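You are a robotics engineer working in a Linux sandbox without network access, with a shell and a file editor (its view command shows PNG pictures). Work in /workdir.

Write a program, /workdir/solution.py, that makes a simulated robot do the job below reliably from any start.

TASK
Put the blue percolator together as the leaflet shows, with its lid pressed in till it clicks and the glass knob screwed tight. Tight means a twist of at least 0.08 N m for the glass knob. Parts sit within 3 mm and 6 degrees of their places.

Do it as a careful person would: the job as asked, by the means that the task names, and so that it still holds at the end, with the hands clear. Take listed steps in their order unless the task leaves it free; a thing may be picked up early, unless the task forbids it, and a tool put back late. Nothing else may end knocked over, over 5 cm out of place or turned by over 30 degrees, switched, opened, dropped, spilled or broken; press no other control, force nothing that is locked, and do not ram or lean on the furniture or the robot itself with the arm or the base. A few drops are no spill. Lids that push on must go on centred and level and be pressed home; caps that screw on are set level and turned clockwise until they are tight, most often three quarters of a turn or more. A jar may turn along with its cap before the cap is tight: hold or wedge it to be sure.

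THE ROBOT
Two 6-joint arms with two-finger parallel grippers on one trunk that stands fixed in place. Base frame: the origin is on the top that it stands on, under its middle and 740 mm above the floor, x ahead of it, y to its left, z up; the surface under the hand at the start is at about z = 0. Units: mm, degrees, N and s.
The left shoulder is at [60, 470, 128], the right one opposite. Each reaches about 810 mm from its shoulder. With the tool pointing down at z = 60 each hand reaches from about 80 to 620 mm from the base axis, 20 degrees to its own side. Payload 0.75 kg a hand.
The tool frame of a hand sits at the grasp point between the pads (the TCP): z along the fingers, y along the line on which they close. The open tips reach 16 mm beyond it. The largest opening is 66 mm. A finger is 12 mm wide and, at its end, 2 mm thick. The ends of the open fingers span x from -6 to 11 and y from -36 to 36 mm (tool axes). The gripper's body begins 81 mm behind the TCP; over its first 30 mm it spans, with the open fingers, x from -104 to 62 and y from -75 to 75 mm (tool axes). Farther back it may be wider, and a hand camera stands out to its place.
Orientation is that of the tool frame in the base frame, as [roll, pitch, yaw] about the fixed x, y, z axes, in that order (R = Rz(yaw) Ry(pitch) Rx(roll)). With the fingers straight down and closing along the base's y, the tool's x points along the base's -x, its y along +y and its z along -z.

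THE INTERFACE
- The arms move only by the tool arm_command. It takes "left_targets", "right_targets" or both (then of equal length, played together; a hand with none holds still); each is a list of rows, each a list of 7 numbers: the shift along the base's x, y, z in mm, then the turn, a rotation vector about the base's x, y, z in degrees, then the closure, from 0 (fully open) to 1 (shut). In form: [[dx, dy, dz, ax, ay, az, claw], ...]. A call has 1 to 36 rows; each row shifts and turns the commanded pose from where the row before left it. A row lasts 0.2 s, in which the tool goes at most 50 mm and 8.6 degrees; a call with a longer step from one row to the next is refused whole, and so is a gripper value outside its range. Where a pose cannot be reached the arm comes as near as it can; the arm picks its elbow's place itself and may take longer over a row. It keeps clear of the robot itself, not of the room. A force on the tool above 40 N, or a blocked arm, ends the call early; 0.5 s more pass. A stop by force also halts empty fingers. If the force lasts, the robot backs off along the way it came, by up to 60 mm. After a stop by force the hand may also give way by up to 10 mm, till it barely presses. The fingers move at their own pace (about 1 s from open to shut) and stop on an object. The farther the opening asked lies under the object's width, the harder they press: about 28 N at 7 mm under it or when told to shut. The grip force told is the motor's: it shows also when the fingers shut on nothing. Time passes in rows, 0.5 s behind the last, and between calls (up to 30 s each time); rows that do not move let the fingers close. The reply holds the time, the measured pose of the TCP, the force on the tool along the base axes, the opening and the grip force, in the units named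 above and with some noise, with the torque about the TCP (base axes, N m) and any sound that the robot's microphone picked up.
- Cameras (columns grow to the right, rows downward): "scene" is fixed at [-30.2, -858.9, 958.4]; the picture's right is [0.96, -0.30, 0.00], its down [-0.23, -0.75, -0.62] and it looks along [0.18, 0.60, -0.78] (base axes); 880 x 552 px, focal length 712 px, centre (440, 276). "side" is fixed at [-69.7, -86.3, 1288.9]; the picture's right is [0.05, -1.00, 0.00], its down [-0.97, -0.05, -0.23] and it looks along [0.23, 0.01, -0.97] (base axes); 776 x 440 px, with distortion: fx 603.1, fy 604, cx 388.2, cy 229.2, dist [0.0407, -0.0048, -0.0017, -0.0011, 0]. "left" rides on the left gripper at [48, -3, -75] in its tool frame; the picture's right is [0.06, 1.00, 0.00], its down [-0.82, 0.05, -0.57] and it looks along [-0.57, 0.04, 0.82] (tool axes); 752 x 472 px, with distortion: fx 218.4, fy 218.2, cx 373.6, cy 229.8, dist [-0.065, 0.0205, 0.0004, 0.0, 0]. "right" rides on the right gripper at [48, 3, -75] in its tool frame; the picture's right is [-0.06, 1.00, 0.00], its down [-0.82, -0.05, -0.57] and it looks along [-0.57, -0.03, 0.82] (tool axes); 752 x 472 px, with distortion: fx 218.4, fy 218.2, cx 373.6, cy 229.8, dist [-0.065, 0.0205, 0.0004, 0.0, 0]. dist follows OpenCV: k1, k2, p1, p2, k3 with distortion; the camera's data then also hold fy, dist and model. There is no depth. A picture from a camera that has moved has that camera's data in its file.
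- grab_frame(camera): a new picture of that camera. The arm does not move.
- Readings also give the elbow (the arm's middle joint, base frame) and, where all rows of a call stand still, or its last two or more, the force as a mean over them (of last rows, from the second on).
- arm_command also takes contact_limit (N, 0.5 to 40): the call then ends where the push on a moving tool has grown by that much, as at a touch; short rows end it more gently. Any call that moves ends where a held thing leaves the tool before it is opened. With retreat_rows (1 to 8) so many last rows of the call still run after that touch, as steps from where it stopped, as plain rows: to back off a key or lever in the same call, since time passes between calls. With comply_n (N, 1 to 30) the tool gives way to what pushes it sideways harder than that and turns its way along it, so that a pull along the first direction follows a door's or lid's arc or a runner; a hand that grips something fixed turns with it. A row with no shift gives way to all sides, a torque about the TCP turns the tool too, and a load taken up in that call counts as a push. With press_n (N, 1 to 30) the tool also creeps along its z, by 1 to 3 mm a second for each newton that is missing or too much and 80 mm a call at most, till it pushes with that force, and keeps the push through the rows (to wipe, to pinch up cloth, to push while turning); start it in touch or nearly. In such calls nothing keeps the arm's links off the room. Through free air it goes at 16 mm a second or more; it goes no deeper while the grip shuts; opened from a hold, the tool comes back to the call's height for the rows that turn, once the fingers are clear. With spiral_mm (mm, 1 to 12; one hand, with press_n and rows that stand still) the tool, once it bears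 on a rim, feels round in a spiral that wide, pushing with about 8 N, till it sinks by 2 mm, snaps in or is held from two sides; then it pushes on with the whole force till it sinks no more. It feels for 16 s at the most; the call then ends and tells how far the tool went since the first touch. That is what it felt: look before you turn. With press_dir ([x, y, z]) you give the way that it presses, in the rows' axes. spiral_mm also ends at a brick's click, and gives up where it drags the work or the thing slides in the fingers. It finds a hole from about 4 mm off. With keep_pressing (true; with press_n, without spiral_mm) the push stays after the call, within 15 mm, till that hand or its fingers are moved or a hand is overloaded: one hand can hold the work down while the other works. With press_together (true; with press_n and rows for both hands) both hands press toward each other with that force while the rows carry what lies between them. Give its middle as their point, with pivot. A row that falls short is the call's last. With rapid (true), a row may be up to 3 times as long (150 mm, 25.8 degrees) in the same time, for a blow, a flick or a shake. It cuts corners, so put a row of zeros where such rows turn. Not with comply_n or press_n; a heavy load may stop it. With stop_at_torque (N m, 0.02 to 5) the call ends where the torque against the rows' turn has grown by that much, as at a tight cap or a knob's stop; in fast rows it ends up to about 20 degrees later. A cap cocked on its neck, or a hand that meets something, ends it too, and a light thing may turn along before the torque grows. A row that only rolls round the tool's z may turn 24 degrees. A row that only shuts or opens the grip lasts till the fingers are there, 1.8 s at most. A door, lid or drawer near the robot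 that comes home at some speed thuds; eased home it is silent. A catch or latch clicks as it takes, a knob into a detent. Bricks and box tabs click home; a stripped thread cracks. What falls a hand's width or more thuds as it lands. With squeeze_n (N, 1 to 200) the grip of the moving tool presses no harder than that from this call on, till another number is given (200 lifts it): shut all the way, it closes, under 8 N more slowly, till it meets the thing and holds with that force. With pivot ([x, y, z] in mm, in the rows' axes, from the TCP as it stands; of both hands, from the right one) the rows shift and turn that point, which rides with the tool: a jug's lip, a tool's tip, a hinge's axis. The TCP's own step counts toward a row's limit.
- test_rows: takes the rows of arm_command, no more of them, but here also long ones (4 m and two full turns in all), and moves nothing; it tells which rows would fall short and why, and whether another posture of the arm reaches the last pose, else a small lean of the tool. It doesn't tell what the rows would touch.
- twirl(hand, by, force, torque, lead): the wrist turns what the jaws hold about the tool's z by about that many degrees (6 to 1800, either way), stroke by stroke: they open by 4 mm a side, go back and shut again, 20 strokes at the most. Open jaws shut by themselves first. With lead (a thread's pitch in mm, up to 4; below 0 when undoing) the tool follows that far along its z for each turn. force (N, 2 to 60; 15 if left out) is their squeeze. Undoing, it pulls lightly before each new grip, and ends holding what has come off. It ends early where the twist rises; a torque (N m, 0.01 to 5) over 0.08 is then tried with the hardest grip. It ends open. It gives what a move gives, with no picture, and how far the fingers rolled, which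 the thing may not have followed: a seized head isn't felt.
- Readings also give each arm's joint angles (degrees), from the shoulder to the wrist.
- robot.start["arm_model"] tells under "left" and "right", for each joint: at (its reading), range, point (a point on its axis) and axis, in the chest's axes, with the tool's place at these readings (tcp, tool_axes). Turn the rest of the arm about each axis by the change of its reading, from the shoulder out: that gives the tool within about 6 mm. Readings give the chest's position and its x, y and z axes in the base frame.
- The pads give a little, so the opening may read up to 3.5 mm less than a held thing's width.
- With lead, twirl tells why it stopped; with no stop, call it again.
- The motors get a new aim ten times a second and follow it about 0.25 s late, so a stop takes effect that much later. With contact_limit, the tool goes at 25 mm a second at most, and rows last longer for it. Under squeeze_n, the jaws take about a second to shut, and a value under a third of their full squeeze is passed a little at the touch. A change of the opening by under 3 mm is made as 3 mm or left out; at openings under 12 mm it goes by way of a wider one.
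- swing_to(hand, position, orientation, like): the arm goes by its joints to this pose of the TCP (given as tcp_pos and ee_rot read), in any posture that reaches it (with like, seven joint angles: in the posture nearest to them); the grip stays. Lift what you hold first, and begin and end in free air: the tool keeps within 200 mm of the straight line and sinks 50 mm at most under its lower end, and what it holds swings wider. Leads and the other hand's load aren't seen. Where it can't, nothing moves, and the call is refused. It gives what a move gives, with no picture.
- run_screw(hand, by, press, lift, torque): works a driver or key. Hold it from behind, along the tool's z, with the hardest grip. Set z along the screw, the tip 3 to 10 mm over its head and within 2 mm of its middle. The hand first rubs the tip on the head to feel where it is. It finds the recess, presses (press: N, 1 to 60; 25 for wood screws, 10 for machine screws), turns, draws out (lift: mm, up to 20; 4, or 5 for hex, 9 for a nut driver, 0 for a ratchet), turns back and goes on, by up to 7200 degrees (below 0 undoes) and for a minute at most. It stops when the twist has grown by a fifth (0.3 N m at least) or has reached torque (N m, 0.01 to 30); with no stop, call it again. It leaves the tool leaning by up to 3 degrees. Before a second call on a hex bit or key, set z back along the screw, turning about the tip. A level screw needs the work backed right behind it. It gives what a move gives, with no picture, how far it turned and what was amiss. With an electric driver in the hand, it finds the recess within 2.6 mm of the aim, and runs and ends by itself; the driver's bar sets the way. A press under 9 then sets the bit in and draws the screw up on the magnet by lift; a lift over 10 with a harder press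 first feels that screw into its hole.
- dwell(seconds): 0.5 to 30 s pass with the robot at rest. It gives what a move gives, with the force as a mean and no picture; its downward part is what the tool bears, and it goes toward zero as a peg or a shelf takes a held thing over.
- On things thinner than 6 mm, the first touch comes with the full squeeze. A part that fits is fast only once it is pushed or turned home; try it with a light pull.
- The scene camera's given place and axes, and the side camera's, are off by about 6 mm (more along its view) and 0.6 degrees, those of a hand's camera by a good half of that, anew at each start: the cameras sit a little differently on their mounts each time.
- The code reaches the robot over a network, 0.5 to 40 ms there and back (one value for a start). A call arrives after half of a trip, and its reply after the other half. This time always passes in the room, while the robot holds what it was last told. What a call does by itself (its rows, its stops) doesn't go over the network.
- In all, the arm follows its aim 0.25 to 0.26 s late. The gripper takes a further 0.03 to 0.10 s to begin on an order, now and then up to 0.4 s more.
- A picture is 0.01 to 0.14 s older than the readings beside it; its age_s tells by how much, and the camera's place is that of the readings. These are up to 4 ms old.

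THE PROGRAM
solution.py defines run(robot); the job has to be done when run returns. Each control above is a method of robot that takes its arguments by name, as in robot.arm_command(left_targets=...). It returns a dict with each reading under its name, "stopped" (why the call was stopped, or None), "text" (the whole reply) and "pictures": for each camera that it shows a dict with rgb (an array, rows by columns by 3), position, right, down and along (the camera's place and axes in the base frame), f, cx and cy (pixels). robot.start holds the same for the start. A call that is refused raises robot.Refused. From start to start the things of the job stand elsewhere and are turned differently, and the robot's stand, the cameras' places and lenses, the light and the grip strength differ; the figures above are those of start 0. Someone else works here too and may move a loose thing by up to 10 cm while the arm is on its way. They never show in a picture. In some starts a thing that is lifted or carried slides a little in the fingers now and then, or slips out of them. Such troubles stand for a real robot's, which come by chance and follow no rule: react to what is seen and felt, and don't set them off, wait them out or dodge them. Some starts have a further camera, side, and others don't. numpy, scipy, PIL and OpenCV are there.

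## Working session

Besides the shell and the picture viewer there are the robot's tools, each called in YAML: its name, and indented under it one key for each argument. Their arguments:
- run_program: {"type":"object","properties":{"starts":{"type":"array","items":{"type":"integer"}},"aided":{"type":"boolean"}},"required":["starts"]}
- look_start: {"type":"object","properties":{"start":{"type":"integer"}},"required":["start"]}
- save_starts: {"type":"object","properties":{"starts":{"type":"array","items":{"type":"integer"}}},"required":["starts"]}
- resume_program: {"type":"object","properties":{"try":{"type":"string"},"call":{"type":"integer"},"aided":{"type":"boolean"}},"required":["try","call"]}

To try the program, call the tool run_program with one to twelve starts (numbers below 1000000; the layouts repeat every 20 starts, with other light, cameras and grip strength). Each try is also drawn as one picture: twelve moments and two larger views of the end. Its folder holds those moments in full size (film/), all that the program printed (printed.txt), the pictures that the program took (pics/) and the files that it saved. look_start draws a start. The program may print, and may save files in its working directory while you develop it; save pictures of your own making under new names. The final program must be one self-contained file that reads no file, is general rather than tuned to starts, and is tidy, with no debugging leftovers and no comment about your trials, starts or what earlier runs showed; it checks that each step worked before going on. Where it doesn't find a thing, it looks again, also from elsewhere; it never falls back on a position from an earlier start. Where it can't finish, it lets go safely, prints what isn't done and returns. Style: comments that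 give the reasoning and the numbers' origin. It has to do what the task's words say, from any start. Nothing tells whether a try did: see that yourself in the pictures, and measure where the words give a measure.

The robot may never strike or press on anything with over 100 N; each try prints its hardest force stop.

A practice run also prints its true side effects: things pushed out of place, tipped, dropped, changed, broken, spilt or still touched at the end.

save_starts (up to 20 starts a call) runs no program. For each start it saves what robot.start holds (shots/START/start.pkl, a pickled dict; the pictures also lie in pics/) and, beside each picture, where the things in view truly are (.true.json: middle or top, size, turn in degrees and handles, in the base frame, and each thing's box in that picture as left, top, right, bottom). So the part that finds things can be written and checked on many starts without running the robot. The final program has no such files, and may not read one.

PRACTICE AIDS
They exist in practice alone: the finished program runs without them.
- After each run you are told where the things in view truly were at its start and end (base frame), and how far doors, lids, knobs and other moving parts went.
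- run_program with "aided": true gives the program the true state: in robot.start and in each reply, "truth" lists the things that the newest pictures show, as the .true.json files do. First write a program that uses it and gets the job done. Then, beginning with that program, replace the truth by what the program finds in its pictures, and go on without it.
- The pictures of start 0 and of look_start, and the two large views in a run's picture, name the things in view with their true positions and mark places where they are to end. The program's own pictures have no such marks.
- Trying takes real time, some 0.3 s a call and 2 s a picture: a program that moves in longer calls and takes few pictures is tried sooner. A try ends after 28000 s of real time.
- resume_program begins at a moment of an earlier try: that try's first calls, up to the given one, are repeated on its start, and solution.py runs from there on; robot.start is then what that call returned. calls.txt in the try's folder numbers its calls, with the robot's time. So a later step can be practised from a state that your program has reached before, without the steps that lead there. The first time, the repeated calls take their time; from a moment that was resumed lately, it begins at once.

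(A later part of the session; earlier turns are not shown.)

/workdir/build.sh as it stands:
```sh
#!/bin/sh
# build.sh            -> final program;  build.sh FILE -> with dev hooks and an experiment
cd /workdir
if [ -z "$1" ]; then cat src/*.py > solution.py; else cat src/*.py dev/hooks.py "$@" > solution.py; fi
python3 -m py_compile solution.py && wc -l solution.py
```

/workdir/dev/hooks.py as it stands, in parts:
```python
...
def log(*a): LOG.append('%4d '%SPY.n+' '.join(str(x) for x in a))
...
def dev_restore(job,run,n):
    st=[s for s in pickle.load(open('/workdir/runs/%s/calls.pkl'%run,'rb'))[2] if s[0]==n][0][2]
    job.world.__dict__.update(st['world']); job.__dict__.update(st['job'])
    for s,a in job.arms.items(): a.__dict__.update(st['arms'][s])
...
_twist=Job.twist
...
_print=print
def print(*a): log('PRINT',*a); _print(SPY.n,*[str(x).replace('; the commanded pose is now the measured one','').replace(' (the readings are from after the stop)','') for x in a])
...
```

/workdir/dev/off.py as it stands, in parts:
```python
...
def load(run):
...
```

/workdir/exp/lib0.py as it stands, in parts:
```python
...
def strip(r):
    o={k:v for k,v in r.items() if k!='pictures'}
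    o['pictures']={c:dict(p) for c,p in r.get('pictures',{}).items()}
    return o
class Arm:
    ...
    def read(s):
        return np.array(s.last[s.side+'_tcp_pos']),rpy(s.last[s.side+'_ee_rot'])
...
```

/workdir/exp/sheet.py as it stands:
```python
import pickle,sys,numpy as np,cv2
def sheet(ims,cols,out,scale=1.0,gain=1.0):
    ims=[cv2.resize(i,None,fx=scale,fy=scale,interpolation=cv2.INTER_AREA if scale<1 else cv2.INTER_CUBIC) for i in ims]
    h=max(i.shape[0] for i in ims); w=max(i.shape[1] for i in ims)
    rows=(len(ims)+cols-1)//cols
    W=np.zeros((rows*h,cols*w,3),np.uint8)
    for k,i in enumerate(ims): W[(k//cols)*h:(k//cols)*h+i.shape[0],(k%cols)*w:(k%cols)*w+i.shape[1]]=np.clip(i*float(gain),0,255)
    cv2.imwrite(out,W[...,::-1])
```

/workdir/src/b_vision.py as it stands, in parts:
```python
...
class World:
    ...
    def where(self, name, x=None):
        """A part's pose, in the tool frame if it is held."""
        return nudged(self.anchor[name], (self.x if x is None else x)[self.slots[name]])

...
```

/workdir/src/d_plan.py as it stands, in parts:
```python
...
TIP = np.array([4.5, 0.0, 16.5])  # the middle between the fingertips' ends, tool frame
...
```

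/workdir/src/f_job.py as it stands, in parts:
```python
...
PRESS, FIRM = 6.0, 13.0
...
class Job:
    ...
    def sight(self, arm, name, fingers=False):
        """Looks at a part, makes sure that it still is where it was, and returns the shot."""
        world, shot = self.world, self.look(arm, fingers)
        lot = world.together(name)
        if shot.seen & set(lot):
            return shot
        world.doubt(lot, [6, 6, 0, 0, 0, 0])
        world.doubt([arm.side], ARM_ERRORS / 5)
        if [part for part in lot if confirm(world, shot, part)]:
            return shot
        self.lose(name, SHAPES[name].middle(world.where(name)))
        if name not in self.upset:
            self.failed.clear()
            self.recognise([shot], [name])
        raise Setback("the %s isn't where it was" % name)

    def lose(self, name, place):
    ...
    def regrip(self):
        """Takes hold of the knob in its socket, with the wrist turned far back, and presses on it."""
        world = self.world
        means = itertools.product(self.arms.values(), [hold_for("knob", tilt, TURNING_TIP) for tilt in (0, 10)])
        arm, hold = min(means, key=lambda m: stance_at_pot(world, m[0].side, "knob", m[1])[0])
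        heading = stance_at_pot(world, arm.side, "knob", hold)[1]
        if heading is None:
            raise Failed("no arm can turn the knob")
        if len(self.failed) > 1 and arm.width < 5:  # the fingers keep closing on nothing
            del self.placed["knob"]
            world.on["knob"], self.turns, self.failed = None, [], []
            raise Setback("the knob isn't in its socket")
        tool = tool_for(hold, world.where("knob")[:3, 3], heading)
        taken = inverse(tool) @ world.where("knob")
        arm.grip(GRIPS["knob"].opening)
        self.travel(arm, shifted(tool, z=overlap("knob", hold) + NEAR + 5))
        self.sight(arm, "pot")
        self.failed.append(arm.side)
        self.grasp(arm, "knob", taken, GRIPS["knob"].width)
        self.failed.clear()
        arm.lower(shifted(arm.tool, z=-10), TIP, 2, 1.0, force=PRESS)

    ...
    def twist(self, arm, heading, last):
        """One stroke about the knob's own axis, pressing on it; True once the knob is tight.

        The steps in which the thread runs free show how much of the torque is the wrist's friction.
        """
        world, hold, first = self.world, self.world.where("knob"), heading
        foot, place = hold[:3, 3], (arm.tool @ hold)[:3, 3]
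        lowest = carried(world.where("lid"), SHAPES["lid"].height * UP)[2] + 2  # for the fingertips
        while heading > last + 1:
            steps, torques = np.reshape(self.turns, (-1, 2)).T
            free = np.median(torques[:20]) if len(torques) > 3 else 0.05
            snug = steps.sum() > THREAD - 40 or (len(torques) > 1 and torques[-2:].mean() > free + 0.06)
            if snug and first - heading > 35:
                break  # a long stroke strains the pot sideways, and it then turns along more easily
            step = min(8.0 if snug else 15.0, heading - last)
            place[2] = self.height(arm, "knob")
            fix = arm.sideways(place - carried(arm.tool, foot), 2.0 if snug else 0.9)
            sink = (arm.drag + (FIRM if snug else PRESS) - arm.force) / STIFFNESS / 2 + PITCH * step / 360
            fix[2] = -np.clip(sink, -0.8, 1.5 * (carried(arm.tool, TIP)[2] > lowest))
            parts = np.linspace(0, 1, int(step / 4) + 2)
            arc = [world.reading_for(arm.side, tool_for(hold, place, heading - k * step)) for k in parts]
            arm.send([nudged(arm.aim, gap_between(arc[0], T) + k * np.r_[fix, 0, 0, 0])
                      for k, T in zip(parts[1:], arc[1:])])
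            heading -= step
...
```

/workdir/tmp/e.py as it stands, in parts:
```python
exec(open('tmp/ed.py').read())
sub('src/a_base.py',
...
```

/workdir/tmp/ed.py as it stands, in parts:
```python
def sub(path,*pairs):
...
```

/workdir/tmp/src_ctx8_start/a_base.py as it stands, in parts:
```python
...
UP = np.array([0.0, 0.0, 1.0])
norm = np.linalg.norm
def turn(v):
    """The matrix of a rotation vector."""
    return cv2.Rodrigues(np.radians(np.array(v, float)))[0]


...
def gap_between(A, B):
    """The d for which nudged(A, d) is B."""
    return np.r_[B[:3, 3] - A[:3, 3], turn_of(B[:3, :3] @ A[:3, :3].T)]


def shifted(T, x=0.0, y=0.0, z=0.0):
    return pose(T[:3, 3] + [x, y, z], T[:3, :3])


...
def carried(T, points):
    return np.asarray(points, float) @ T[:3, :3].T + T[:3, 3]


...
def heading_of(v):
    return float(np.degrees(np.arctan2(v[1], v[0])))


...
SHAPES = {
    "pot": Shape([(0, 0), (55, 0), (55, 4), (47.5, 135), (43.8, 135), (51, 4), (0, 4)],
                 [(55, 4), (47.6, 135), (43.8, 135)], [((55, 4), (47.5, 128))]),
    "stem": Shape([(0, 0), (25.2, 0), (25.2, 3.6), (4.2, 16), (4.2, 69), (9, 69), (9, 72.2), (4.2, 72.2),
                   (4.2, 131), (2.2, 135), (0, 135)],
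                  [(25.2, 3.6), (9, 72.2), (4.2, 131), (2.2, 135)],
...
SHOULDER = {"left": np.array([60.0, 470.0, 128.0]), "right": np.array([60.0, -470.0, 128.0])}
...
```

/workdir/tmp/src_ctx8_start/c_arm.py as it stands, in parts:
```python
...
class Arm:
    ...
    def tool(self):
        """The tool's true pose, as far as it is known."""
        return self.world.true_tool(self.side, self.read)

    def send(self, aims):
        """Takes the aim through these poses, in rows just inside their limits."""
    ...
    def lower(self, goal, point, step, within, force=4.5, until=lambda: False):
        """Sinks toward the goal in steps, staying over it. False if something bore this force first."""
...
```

run_program:
  starts: [302,307,310]
  aided: true

```text
start 302: the program ran to its end; ended at 523 s after 533 calls; force stops 0; side effects: none; picture: runs/036_start302/film.png
truly, at the start (base frame, mm): percolator pot middle [243.0, 73.0, 68.0], turned -130.0 degrees; pump stem middle [323.0, 421.0, 68.0], turned -153.0 degrees; percolator basket middle [135.0, 313.0, 23.0], turned -32.0 degrees; spreader plate middle [335.0, 255.0, 9.0], turned -148.0 degrees; percolator lid middle [218.0, -280.0, 14.0], turned -125.0 degrees; glass knob middle [321.0, -417.0, 15.0], turned 124.0 degrees; leaflet middle [490.0, -453.0, 133.0], turned -93.0 degrees
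truly, at the end (base frame, mm): percolator pot middle [243.0, 71.0, 68.0], turned -135.0 degrees; pump stem middle [244.0, 72.0, 72.0], turned 151.0 degrees; percolator basket middle [244.0, 71.0, 98.0], turned -36.0 degrees; spreader plate middle [245.0, 71.0, 125.0], turned -179.0 degrees; percolator lid middle [244.0, 72.0, 143.0], turned 131.0 degrees; glass knob middle [244.0, 72.0, 165.0], turned 122.0 degrees; leaflet middle [490.0, -453.0, 133.0], turned -93.0 degrees
230 Setback: the plate stuck 4 mm above its seat.
533 The percolator is put together.
calls 533 t 523.1 real 993

start 307: the program ran to its end; ended at 515 s after 529 calls; force stops 0; side effects: none; picture: runs/036_start307/film.png
truly, at the start (base frame, mm): percolator pot middle [237.0, -69.0, 68.0], turned 171.0 degrees; pump stem middle [285.0, 125.0, 68.0], turned -57.0 degrees; percolator basket middle [274.0, 253.0, 23.0], turned 164.0 degrees; spreader plate middle [294.0, 385.0, 9.0], turned -90.0 degrees; percolator lid middle [280.0, -218.0, 14.0], turned 105.0 degrees; glass knob middle [414.0, -372.0, 15.0], turned 98.0 degrees; leaflet middle [684.0, -300.0, 133.0], turned -81.0 degrees
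truly, at the end (base frame, mm): percolator pot middle [238.0, -67.0, 68.0], turned 162.0 degrees; pump stem middle [239.0, -67.0, 72.0], turned -107.0 degrees; percolator basket middle [239.0, -67.0, 98.0], turned -3.0 degrees; spreader plate middle [239.0, -67.0, 125.0], turned 74.0 degrees; percolator lid middle [240.0, -67.0, 143.0], turned 139.0 degrees; glass knob middle [240.0, -67.0, 165.0], turned -74.0 degrees
529 The percolator is put together.
calls 529 t 515.0 real 968

start 310: the program ran to its end; ended at 637 s after 624 calls; force stops 0; side effects: none; picture: runs/036_start310/film.png
truly, at the start (base frame, mm): percolator pot middle [257.0, -58.0, 68.0], turned 174.0 degrees; pump stem middle [61.0, -92.0, 68.0], turned 41.0 degrees; percolator basket middle [170.0, 154.0, 23.0], turned -31.0 degrees; spreader plate middle [281.0, 164.0, 9.0], turned -145.0 degrees; percolator lid middle [39.0, -307.0, 14.0], turned 55.0 degrees; glass knob middle [200.0, -516.0, 15.0], turned 136.0 degrees; leaflet middle [413.0, -463.0, 133.0], turned -99.0 degrees
truly, at the end (base frame, mm): percolator pot middle [252.0, -62.0, 68.0], turned 165.0 degrees; pump stem middle [255.0, -62.0, 72.0], turned 11.0 degrees; percolator basket middle [254.0, -62.0, 98.0], turned -175.0 degrees; spreader plate middle [254.0, -63.0, 125.0], turned 71.0 degrees; percolator lid middle [254.0, -62.0, 143.0], turned 52.0 degrees; glass knob middle [254.0, -62.0, 165.0], turned -19.0 degrees; leaflet middle [413.0, -463.0, 133.0], turned -99.0 degrees
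155 Setback: the left hand doesn't get to its place.
295 Setback: the right arm stopped: stopped in row 3 (right hand): the held thing left the tool.
344 Setback: the right arm stopped: stopped in row 1 (right hand): the held thing left the tool.
624 The percolator is put together.
calls 624 t 636.6 real 1196
```

```bash
cd /workdir && cat > solution.py <<'E'
import numpy as np
def run(robot):
    def show(tag):
        T={t['name']:t for t in robot.grab_frame(camera='left')['truth']}
        k,l,p=T.get('glass knob'),T.get('percolator lid'),T.get('percolator pot')
        print(tag,'knob-lid',k and l and (k['yaw']-l['yaw'])%360,'knob z',k and k['foot_top_z'],'pot',p and (p['yaw'],p['centre'],p['tilt']))
    S=robot.start
    print('start',S['left_wrist_torque'],S['left_ft_force'],S['left_finger_gap'],S['left_ee_rot'])
    R=[robot.arm_command(left_targets=[[0,0,0,0,0,0,1]]) for _ in range(6)]
    print('torque',[r['left_wrist_torque'][2] for r in R],'Fz',[r['left_ft_force'][2] for r in R])
    show('as left')
    for _ in range(2):
        r=robot.arm_command(left_targets=[[0,0,-1,0,0,-4,1]]*2)
        print('8 deg more: torque',r['left_wrist_torque'][2],'Fz',r['left_ft_force'][2]); show('  ')
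E
```

```text
(no output)
```

resume_program:
  try: "035_start302"
  call: 549
  aided: true

```text
start 302: the program ran to its end; ended at 551 s after 11 calls; force stops 0; side effects: perc knob is still touched; picture: runs/037_start302/film.png
truly, at the start (base frame, mm): percolator pot middle [243.0, 73.0, 68.0], turned -130.0 degrees; pump stem middle [323.0, 421.0, 68.0], turned -153.0 degrees; percolator basket middle [135.0, 313.0, 23.0], turned -32.0 degrees; spreader plate middle [335.0, 255.0, 9.0], turned -148.0 degrees; percolator lid middle [218.0, -280.0, 14.0], turned -125.0 degrees; glass knob middle [321.0, -417.0, 15.0], turned 124.0 degrees; leaflet middle [490.0, -453.0, 133.0], turned -93.0 degrees
truly, at the end (base frame, mm): percolator pot middle [230.0, 66.0, 68.0], turned 174.0 degrees; pump stem middle [232.0, 66.0, 72.0], turned 101.0 degrees; percolator basket middle [231.0, 66.0, 98.0], turned -88.0 degrees; spreader plate middle [231.0, 66.0, 125.0], turned 138.0 degrees; percolator lid middle [232.0, 66.0, 143.0], turned 80.0 degrees; glass knob middle [232.0, 66.0, 165.0], turned 58.0 degrees; leaflet middle [490.0, -453.0, 133.0], turned -93.0 degrees
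start [0.14, 0.16, 0.28] [0.3, -3.8, 8.4] 31.4 [178.2, -2.8, -100.4]
torque [0.14, 0.17, 0.14, 0.13, 0.14, 0.14] Fz [8.0, 8.1, 8.8, 7.3, 6.8, 7.9]
as left knob-lid 338.0 knob z [150.0, 180.0] pot (-173.0, [231.0, 65.0, 68.0], 0)
8 deg more: torque 0.28 Fz 7.5
   knob-lid 338.0 knob z [150.0, 180.0] pot (-179.0, [231.0, 65.0, 68.0], 0)
8 deg more: torque 0.28 Fz 8.3
   knob-lid 338.0 knob z [150.0, 180.0] pot (174.0, [230.0, 66.0, 68.0], 0)
```

resume_program:
  try: "035_start302"
  call: 446
  aided: true

```text
start 302: the program ran to its end; ended at 449 s after 11 calls; force stops 0; side effects: perc knob is still touched; picture: runs/038_start302/film.png
truly, at the start (base frame, mm): percolator pot middle [243.0, 73.0, 68.0], turned -130.0 degrees; pump stem middle [323.0, 421.0, 68.0], turned -153.0 degrees; percolator basket middle [135.0, 313.0, 23.0], turned -32.0 degrees; spreader plate middle [335.0, 255.0, 9.0], turned -148.0 degrees; percolator lid middle [218.0, -280.0, 14.0], turned -125.0 degrees; glass knob middle [321.0, -417.0, 15.0], turned 124.0 degrees; leaflet middle [490.0, -453.0, 133.0], turned -93.0 degrees
truly, at the end (base frame, mm): percolator pot middle [241.0, 71.0, 68.0], turned -169.0 degrees; pump stem middle [242.0, 71.0, 72.0], turned 118.0 degrees; percolator basket middle [242.0, 71.0, 98.0], turned -70.0 degrees; spreader plate middle [242.0, 71.0, 125.0], turned 155.0 degrees; percolator lid middle [242.0, 71.0, 143.0], turned 100.0 degrees; glass knob middle [242.0, 71.0, 169.0], turned 16.0 degrees; leaflet middle [490.0, -453.0, 133.0], turned -93.0 degrees
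start [0.35, 0.43, 0.01] [3.5, -5.9, 10.8] 31.7 [178.4, -2.9, -92.7]
torque [-0.08, -0.05, 0.0, -0.06, -0.08, -0.02] Fz [10.6, 10.5, 10.5, 10.0, 9.8, 10.8]
as left knob-lid 291.0 knob z [154.0, 184.0] pot (-169.0, [241.0, 71.0, 68.0], 0)
8 deg more: torque -0.01 Fz 10.4
   knob-lid 283.0 knob z [154.0, 184.0] pot (-169.0, [241.0, 71.0, 68.0], 0)
8 deg more: torque 0.05 Fz 6.5
   knob-lid 276.0 knob z [154.0, 184.0] pot (-169.0, [241.0, 71.0, 68.0], 0)
```

```bash
cd /workdir
cat > exp/e16.py <<'E'

# the first stroke, step by step
def which(robot):
    import glob
    S=robot.r.start
    for d in sorted(glob.glob('/workdir/runs/0[34]*/calls.pkl'))[::-1]:
        C,_,ST=pickle.load(open(d,'rb'))
        for n,name,st in ST:
            if name=='screw' and n>20:
                r=[c for c in C if c[0]==n][0][3]
                if 'right_tcp_pos' in r and all(norm(np.array(r[s+'_tcp_pos'])-S[s+'_tcp_pos'])<.8 for s in SHOULDER): return d.split('/')[-2],n
def _run(robot):
    run,n=which(robot); job=Job(robot); dev_restore(job,run,n)
    arm=job.arms[job.world.holder['knob']]; send=arm.send
    def state(d):
        SPY.grab_frame(camera=arm.side); T=SPY.truth
        _print(d[[0,1,2,5]],'rel %.0f pot %.0f tilt %s %s lid %s z %s F %.1f foot'%((T['knob']['yaw']-T['lid']['yaw'])%360,T['pot']['yaw'],T['lid']['tilt'],T['pot']['centre'][:2],T['lid']['centre'][:2],T['pot']['foot_top_z'],arm.force),carried(arm.tool,FOOT))
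    def send_(aims):
        a=arm.aim; send(aims)
        if job.world.holder['knob']: state(gap_between(a,arm.aim))
    FOOT=job.world.where('knob')[:3,3]
    state(np.zeros(6)); arm.send=send_
    h=heading_of(arm.tool[:3,1])-90
    if hasattr(job,'bear_down'): job.bear_down(arm)
    _twist(job,arm,h,h-90)
E
./build.sh exp/e16.py
```

```text
2144 solution.py
```

resume_program:
  try: "034_start237"
  call: 348
  aided: true

```text
start 237: the program ran to its end; ended at 356 s after 16 calls; force stops 0; side effects: perc knob is still touched; picture: runs/039_start237/film.png
truly, at the start (base frame, mm): percolator pot middle [241.0, -15.0, 68.0], turned -73.0 degrees; pump stem middle [418.0, 225.0, 68.0], turned -64.0 degrees; percolator basket middle [289.0, 308.0, 23.0], turned 160.0 degrees; spreader plate middle [312.0, 197.0, 9.0], turned -142.0 degrees; percolator lid middle [270.0, -218.0, 14.0], turned -100.0 degrees; glass knob middle [267.0, -498.0, 15.0], turned 139.0 degrees; leaflet middle [604.0, -270.0, 133.0], turned -105.0 degrees
truly, at the end (base frame, mm): percolator pot middle [237.0, -14.0, 68.0], turned -84.0 degrees; pump stem middle [236.0, -11.0, 72.0], turned -122.0 degrees; percolator basket middle [236.0, -11.0, 98.0], turned 9.0 degrees; spreader plate middle [236.0, -11.0, 125.0], turned 91.0 degrees; percolator lid middle [237.0, -12.0, 143.0], turned -138.0 degrees; glass knob middle [237.0, -12.0, 168.0], turned -91.0 degrees
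[0. 0. 0. 0.] rel 126 pot -73 tilt 0 [242.0, -15.0] lid [241.0, -14.0] z [0.0, 135.0] F 8.6 foot [242.9 -14.  153.7]
[ -0.5   0.9  -0.4 -14.9] rel 116 pot -78 tilt 0 [239.0, -18.0] lid [239.0, -16.0] z [0.0, 135.0] F -0.2 foot [240.8 -16.2 153.5]
[  1.4   2.7  -1.4 -14.9] rel 104 pot -81 tilt 0 [237.0, -18.0] lid [236.0, -16.0] z [0.0, 136.0] F -3.6 foot [238.4 -15.7 153.5]
[  3.5   2.3  -1.4 -14.9] rel 89 pot -81 tilt 0 [237.0, -15.0] lid [237.0, -13.0] z [0.0, 136.0] F 0.8 foot [239.3 -12.7 153.7]
[  3.1   0.1  -1.4 -14.9] rel 77 pot -83 tilt 0 [236.0, -14.0] lid [236.0, -13.0] z [0.0, 135.0] F 3.7 foot [238.3 -12.5 153. ]
[  4.1  -0.3  -1.5 -14.9] rel 62 pot -83 tilt 0 [237.0, -14.0] lid [236.0, -12.0] z [0.0, 135.0] F 7.6 foot [238.2 -12.4 152.9]
[  4.4  -0.4  -0.9 -14.9] rel 47 pot -84 tilt 0 [237.0, -14.0] lid [237.0, -12.0] z [0.0, 135.0] F 1.3 foot [238.6 -12.2 152.7]
calls 16 t 355.6 real 40
```

```bash
cd /workdir && cp src/f_job.py tmp/f_job_v2.py && python3 - <<'E'
exec(open('tmp/ed.py').read())
sub('src/f_job.py',
'''        """Takes hold of the knob in its socket, with the wrist turned far back, and presses on it."""''',
'''        """Takes hold of the knob in its socket, with the wrist turned far back."""''',
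'''        self.failed.clear()
        arm.lower(shifted(arm.tool, z=-10), TIP, 2, 1.0, force=PRESS)

    def screw(self):''',
'''        self.failed.clear()

    def screw(self):''',
'''        lowest = carried(world.where("lid"), SHAPES["lid"].height * UP)[2] + 2  # for the fingertips
        while heading > last + 1:''',
'''        lowest = carried(world.where("lid"), SHAPES["lid"].height * UP)[2] + 2  # for the fingertips
        # Some 3 N of a push at rest are only the joints' friction, which gives way once they turn.
        arm.lower(shifted(arm.tool, z=-10), TIP, 2, 1.0, force=PRESS + 3)
        while heading > last + 1:''',
'''            step = min(8.0 if snug else 15.0, heading - last)
''',
'''            slack = arm.force < arm.drag  # the thread then lifts the pot, which turns along
            step = min(4.0 if slack else 8.0 if snug else 15.0, heading - last)
''')
E
./build.sh exp/e16.py
```

```text
2146 solution.py
```

resume_program:
  try: "034_start237"
  call: 348
  aided: true

```text
start 237: the program ran to its end; ended at 359 s after 26 calls; force stops 0; side effects: perc knob is still touched; picture: runs/040_start237/film.png
truly, at the start (base frame, mm): percolator pot middle [241.0, -15.0, 68.0], turned -73.0 degrees; pump stem middle [418.0, 225.0, 68.0], turned -64.0 degrees; percolator basket middle [289.0, 308.0, 23.0], turned 160.0 degrees; spreader plate middle [312.0, 197.0, 9.0], turned -142.0 degrees; percolator lid middle [270.0, -218.0, 14.0], turned -100.0 degrees; glass knob middle [267.0, -498.0, 15.0], turned 139.0 degrees; leaflet middle [604.0, -270.0, 133.0], turned -105.0 degrees
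truly, at the end (base frame, mm): percolator pot middle [239.0, -15.0, 68.0], turned -70.0 degrees; pump stem middle [237.0, -13.0, 72.0], turned -108.0 degrees; spreader plate middle [237.0, -12.0, 125.0], turned 104.0 degrees; percolator lid middle [238.0, -14.0, 143.0], turned -125.0 degrees; glass knob middle [238.0, -14.0, 168.0], turned -91.0 degrees
[0. 0. 0. 0.] rel 126 pot -73 tilt 0 [242.0, -15.0] lid [241.0, -14.0] z [0.0, 136.0] F 8.6 foot [242.9 -14.  153.7]
[ 0.  0. -2.  0.] rel 125 pot -73 tilt 0 [242.0, -16.0] lid [241.0, -14.0] z [0.0, 136.0] F 9.4 foot [242.7 -13.9 153.6]
[ 0.  0. -2.  0.] rel 125 pot -73 tilt 0 [242.0, -16.0] lid [241.0, -14.0] z [0.0, 135.0] F 10.8 foot [243.  -13.9 153.5]
[ 0.  0. -2.  0.] rel 125 pot -73 tilt 0 [242.0, -16.0] lid [241.0, -14.0] z [0.0, 136.0] F 12.2 foot [243.1 -14.1 153.6]
[ 0.  0. -2.  0.] rel 125 pot -73 tilt 0 [242.0, -16.0] lid [241.0, -14.0] z [0.0, 135.0] F 13.2 foot [243.  -13.9 153.4]
[ -0.5   0.9   0.9 -14.9] rel 108 pot -70 tilt 0 [239.0, -15.0] lid [238.0, -14.0] z [0.0, 136.0] F 4.8 foot [240.1 -14.  153.3]
[  1.7   0.3  -1.4 -14.9] rel 93 pot -70 tilt 0 [239.0, -15.0] lid [238.0, -14.0] z [0.0, 136.0] F 3.1 foot [239.6 -14.  153.3]
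[ 2.6  0.3 -1.5 -4. ] rel 89 pot -70 tilt 0 [239.0, -15.0] lid [238.0, -14.0] z [0.0, 136.0] F 6.9 foot [239.9 -14.1 153.1]
[  2.4   1.1  -1.  -14.9] rel 74 pot -70 tilt 0 [239.0, -15.0] lid [238.0, -14.0] z [0.0, 135.0] F 4.4 foot [240.1 -13.6 152.7]
[  2.4   0.3  -1.4 -14.9] rel 59 pot -70 tilt 0 [239.0, -15.0] lid [238.0, -14.0] z [0.0, 135.0] F 7.8 foot [240.5 -13.3 152.7]
[  2.4   0.2  -0.8 -14.9] rel 45 pot -70 tilt 0 [239.0, -15.0] lid [238.0, -14.0] z [0.0, 135.0] F 7.4 foot [240.3 -13.4 152.4]
[  2.5  -0.1  -0.9 -10.9] rel 34 pot -70 tilt 0 [239.0, -15.0] lid [238.0, -14.0] z [0.0, 135.0] F 7.9 foot [240.3 -13.5 152.3]
calls 26 t 359.3 real 56
```

```bash
cd /workdir && grep -n -B1 -A1 "TURNING_TIP" src/d_plan.py; grep -n -A12 "^Grip = \|^GRIPS" src/d_plan.py; cat > tmp/sl.py <<'E'
# how far the hand sinks relative to the knob within strokes
import glob,re,sys,numpy as np
for run in sorted(sum([glob.glob('/workdir/runs/'+a+'*') for a in sys.argv[1:]],[])):
    L=open(run+'/log.txt').read().split('\n'); I=[i for i,l in enumerate(L) if ' twist ' in l]
    o=[]
    for i in I:
        z=[float(v) for v in L[i+3].split('gap')[0].split()[1:]]; F=[int(v) for v in L[i+2].split()[1:]]
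        o.append('%.1f/F%d/g%s'%(z[0]-min(z),max(F),L[i+3].split('gap')[1].strip()))
    print(run[-12:],*o)
E
python3 tmp/sl.py 033 034 036
```

```text
144-         "knob": (0, 49, 95, 126, 180)}
145:TURNING_TIP = 15.5  # the knob sinks 5.5 mm into its socket, so it is turned with a higher grip than it is carried
146-MOUTH = {"stem": ("pot", 135), "basket": ("stem", 135), "plate": ("stem", 135), "lid": ("pot", 135),
132:Grip = namedtuple("Grip", "tip width opening tilt aside seat")
133:GRIPS = {"stem": Grip(108, 7.6, 26, 24, 0, 4), "basket": Grip(29.5, 13.6, 25, 12, 47, 76),
134-         "plate": Grip(10.5, 19.0, 44, 18, 47, 116), "lid": Grip(22.5, 33.2, 58, 18, 47, 129),
135-         "knob": Grip(7.5, 31.8, 60, 18, 35, 155.5)}
136-# How each is pinched when it has fallen over: how far off and up its axis (the lid, by its skirt), how far
137-# the tips go past that point, the gap and the opening, and the lean from which it surely falls back on its foot.
138-Pinch = namedtuple("Pinch", "out up depth width opening lean")
139-PINCHES = {"stem": Pinch(0, 42, 4, 7.6, 26, 15), "basket": Pinch(0, 22, 6, 59, 66, 20),
140-           "plate": Pinch(0, 6.5, 3, 61, 66, 75), "lid": Pinch(41.4, 0.5, 0.5, 3, 14, 75),
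141-           "knob": Pinch(0, 14, 4, 31.8, 60, 15)}
142-# The leans at which each part can come to rest on the top.
143-RESTS = {"stem": (0, 99), "basket": (0, 90, 180), "plate": (0, 180), "lid": (0, 180),
144-         "knob": (0, 49, 95, 126, 180)}
145-TURNING_TIP = 15.5  # the knob sinks 5.5 mm into its socket, so it is turned with a higher grip than it is carried
033_start206 2.8/F9/g32.2 2.6/F13/g31.3 0.5/F14/g31.5 0.3/F16/g30.8 0.1/F12/g31.0
033_start214 0.9/F11/g32.5 2.6/F15/g31.5 0.7/F18/g31.5
033_start216 1.2/F8/g32.3 2.8/F13/g31.4 0.7/F15/g31.2
033_start220 1.1/F8/g31.6 3.2/F16/g30.6 0.5/F11/g30.8
033_start222 0.5/F8/g32.2 3.0/F15/g31.5 0.3/F12/g31.3
033_start224 0.6/F10/g32.5 2.3/F15/g31.3 0.4/F16/g31.3
033_start225 1.3/F9/g32.2 2.5/F16/g31.5 0.4/F20/g31.1
033_start226 1.5/F10/g32.5 3.2/F16/g31.7 0.6/F17/g31.7
033_start227 1.9/F9/g31.9 2.5/F16/g30.7 0.7/F10/g31.1 0.3/F14/g30.4
033_start228 0.3/F10/g32.2 2.1/F13/g31.4 0.8/F16/g31.1
/033_start64 1.0/F11/g32.2 2.5/F15/g31.3 0.5/F15/g31.0
/033_start82 0.7/F9/g32.3 2.5/F16/g31.5 0.6/F13/g30.8 0.0/F10/g31.4
034_start229 0.7/F10/g32.2 3.2/F16/g31.1 0.3/F13/g31.1
034_start230 0.9/F8/g32.2 3.5/F15/g31.0 0.5/F11/g31.1 0.0/F5/g31.6
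034_start231 0.7/F11/g31.8 3.0/F14/g31.0 0.5/F14/g31.4
034_start232 1.2/F9/g31.7 2.3/F14/g31.0 0.4/F15/g31.0
034_start233 1.0/F11/g31.8 2.9/F12/g31.1 0.1/F17/g31.1
034_start234 0.8/F12/g32.5 2.7/F16/g31.5 0.5/F18/g31.5
034_start235 1.0/F12/g31.7 2.1/F12/g31.0 0.8/F13/g31.0 0.7/F17/g31.7 0.0/F15/g31.0
034_start236 0.9/F9/g32.4 2.9/F15/g31.5 0.2/F15/g31.5
034_start237 0.2/F7/g32.0 4.2/F18/g31.1 0.2/F12/g30.8 0.0/F14/g30.8
034_start238 1.4/F10/g32.4 3.2/F15/g31.6 0.7/F17/g31.6
034_start239 2.8/F8/g32.2 2.6/F15/g31.3 0.3/F12/g31.5 0.6/F13/g30.9 0.7/F12/g31.9 0.0/F5/g31.7
034_start243 1.0/F14/g32.3 2.8/F14/g31.7 0.4/F15/g31.9
036_start302 0.8/F8/g31.4 2.9/F14/g30.7 0.1/F12/g30.4
036_start307 1.3/F9/g32.0 3.0/F16/g30.8 0.3/F16/g30.8
036_start310 1.4/F9/g31.5 2.9/F14/g30.6 0.2/F8/g30.6
```

```bash
cd /workdir && cat > tmp/pk.py <<'E'
exec(open('/workdir/dev/off.py').read())
for run in sorted(sum([glob.glob('/workdir/runs/'+a+'*') for a in sys.argv[1:]],[])):
    C,_,ST=pickle.load(open(run+'/calls.pkl','rb'))
    print(run[-12:],[round(float(st['job']['placed'].get('knob',0)),1) for n,name,st in ST if name=='screw'])
E
python3 tmp/pk.py 033 034 036; grep -n -A22 'screw' runs/034_start239/log.txt | tail -n 45 | cut -c1-170
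```

```text
033_start206 [155.5, 153.9, 151.3, 150.7, 150.1]
033_start214 [155.5, 153.3, 149.9]
033_start216 [155.5, 153.6, 151.2]
033_start220 [155.5, 154.9, 151.5]
033_start222 [155.5, 153.9, 151.1]
033_start224 [155.5, 153.4, 150.9]
033_start225 [155.5, 152.8, 150.3]
033_start226 [155.5, 153.3, 150.4]
033_start227 [155.5, 153.1, 150.6, 150.2]
033_start228 [155.5, 153.0, 150.5]
/033_start64 [155.5, 152.8, 150.4]
/033_start82 [155.5, 154.3, 152.1, 151.6]
034_start229 [155.5, 153.3, 150.6]
034_start230 [155.5, 153.0, 150.3, 149.4]
034_start231 [155.5, 153.5, 150.3]
034_start232 [155.5, 153.1, 150.3]
034_start233 [155.5, 153.1, 150.5]
034_start234 [155.5, 153.3, 150.4]
034_start235 [155.5, 152.8, 150.6, 149.5, 148.8]
034_start236 [155.5, 153.3, 150.3]
034_start237 [155.5, 153.0, 149.8, 149.1]
034_start238 [155.5, 152.9, 150.0]
034_start239 [155.5, 154.5, 151.5, 151.4, 150.8, 150.2]
034_start243 [155.5, 153.1, 149.9]
036_start302 [155.5, 153.7, 150.8]
036_start307 [155.5, 153.0, 150.0]
036_start310 [155.5, 152.9, 150.2]
160- 522   lower True 3 calls [-0.   0.7  0.8] F 2.4 drag 3.5
161- 524   look lid 0.85/74/s1 
162- 529   lower False 4 calls [ -0.1   0.2 -10. ] F 10.7 drag 3.5
163- 534   twist False 
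164-        tq 5 4 1 4 3 
165-        Fz 5 9 12 10 12 
166-        z  178.3 178.1 178.1 178.0 178.0 gap 31.5
167- 535     {knob [253.0, -69.0] t0 y-102 z151.0} {lid [253.0, -69.0] t0 y1 z129.0} {pot [252.0, -68.0] t0 y127 z0.0}
168: 538 screw
169- 543   look lid 0.89/87/s0 ~pot 0.89/18/s4 
170- 545   approach 2 calls [-0.   0.3  0.3] drag 3.5
171- 548   lower True 3 calls [ 0.1  1.  -0.2] F 3.3 drag 3.8
172- 553   lower True 5 calls [-0.9 -0.8 -0.1] F 4.1 drag 3.6
173- 555   look lid 0.86/74/s1 pot 0.65/160/s8 
174- 560   lower False 4 calls [ -0.1   0.1 -10. ] F 10.0 drag 3.6
175- 565   twist False 
176-        tq 2 2 6 2 2 
177-        Fz 5 13 5 7 7 
178-        z  176.8 176.6 176.7 176.7 176.2 gap 30.9
179- 566     {knob [253.0, -70.0] t0 y-142 z151.0} {lid [253.0, -69.0] t0 y1 z129.0} {pot [252.0, -68.0] t0 y127 z0.0}
180: 570 screw
181- 575   look lid 0.89/87/s0 ~pot 0.87/14/s2 
182- 578   approach 3 calls [ 0.8 -0.   0.2] drag 4.4
183- 583   lower True 5 calls [ 0.3 -1.  -0.2] F 3.2 drag 4.0
184- 586   lower True 3 calls [ 0.9 -0.   1. ] F 1.9 drag 3.6
185- 588   look lid 0.87/75/s1 
186- 593   lower False 4 calls [-0.3  0.3 -9.9] F 10.9 drag 3.6
187- 598   twist False 
188-        tq 3 1 13 14 15 
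189-        Fz 5 12 8 7 8 
190-        z  175.7 175.6 175.5 175.3 175.0 gap 31.9
191- 599     {knob [255.0, -70.0] t0 y179 z150.0} {lid [255.0, -70.0] t0 y-2 z129.0} {pot [254.0, -69.0] t0 y125 z0.0}
192: 603 screw
193- 608   look lid 0.89/101/s1 
194- 614   approach 6 calls [0.1 0.5 1.3] drag 4.4
195- 618   lower True 4 calls [0.3 0.2 0.3] F 1.9 drag 4.2
196- 620   lower True 2 calls [0.4 0.9 1.1] F 2.6 drag 4.0
197- 622   look lid 0.87/75/s2 
198- 629   lower False 6 calls [ -0.2   0.1 -10. ] F 11.8 drag 4.0
199- 633   twist True 
200-        tq 21 18 22 17 
201-        Fz 5 4 4 4 
202-        z  176.5 176.5 176.5 176.5 gap 31.7
203- 634     {knob [255.0, -71.0] t0 y173 z150.0} {lid [255.0, -71.0] t0 y-6 z129.0} {pot [255.0, -69.0] t0 y121 z0.0}
204- 639 PRINT The percolator is put together.
```

```bash
cd /workdir && python3 - <<'E'
exec(open('tmp/ed.py').read())
sub('src/f_job.py',
'''        # Some 3 N of a push at rest are only the joints' friction, which gives way once they turn.
        arm.lower(shifted(arm.tool, z=-10), TIP, 2, 1.0, force=PRESS + 3)
''',
'''        # 3 N and more of a push at rest are only the joints' friction, which gives way once they turn.
        arm.lower(shifted(arm.tool, z=lowest - carried(arm.tool, TIP)[2]), TIP, 2, 1.0, force=PRESS + 3)
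''',
'''            slack = arm.force < arm.drag  # the thread then lifts the pot, which turns along
''',
'''            slack = arm.force < arm.drag  # until the push is back, the light pot turns along
''')
E
sed -n '/def twist/,/return False/p' src/f_job.py; ./build.sh exp/none.py
```

```text
    def twist(self, arm, heading, last):
        """One stroke about the knob's own axis, pressing on it; True once the knob is tight.

        The steps in which the thread runs free show how much of the torque is the wrist's friction.
        """
        world, hold, first = self.world, self.world.where("knob"), heading
        foot, place = hold[:3, 3], (arm.tool @ hold)[:3, 3]
        lowest = carried(world.where("lid"), SHAPES["lid"].height * UP)[2] + 2  # for the fingertips
        # 3 N and more of a push at rest are only the joints' friction, which gives way once they turn.
        arm.lower(shifted(arm.tool, z=lowest - carried(arm.tool, TIP)[2]), TIP, 2, 1.0, force=PRESS + 3)
        while heading > last + 1:
            steps, torques = np.reshape(self.turns, (-1, 2)).T
            free = np.median(torques[:20]) if len(torques) > 3 else 0.05
            snug = steps.sum() > THREAD - 40 or (len(torques) > 1 and torques[-2:].mean() > free + 0.06)
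            if snug and first - heading > 35:
                break  # a long stroke strains the pot sideways, and it then turns along more easily
            slack = arm.force < arm.drag  # until the push is back, the light pot turns along
            step = min(4.0 if slack else 8.0 if snug else 15.0, heading - last)
            place[2] = self.height(arm, "knob")
            fix = arm.sideways(place - carried(arm.tool, foot), 2.0 if snug else 0.9)
            sink = (arm.drag + (FIRM if snug else PRESS) - arm.force) / STIFFNESS / 2 + PITCH * step / 360
            fix[2] = -np.clip(sink, -0.8, 1.5 * (carried(arm.tool, TIP)[2] > lowest))
            parts = np.linspace(0, 1, int(step / 4) + 2)
            arc = [world.reading_for(arm.side, tool_for(hold, place, heading - k * step)) for k in parts]
            arm.send([nudged(arm.aim, gap_between(arc[0], T) + k * np.r_[fix, 0, 0, 0])
                      for k, T in zip(parts[1:], arc[1:])])
            heading -= step
            readings = [arm.torque]  # one reading is noisy by 0.03 N m
            while len(readings) < 4 and -0.02 < np.mean(readings) - free - TIGHT < 0.06:
                arm.send([arm.aim])
                readings.append(arm.torque)
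            self.turns.append((step, np.mean(readings)))
            # A torque that stays a little lower through four steps is as sure; the pot then turns along.
            lasting = len(torques) > 4 and np.mean([*torques[-3:], np.mean(readings)]) > free + TIGHT - 0.02
            if lasting or np.mean(readings) > free + TIGHT:
                if steps.sum() < THREAD - 90:
                    self.doubts.append("the knob got tight early, so it may be cocked")
                return True
        return False
2122 solution.py
```

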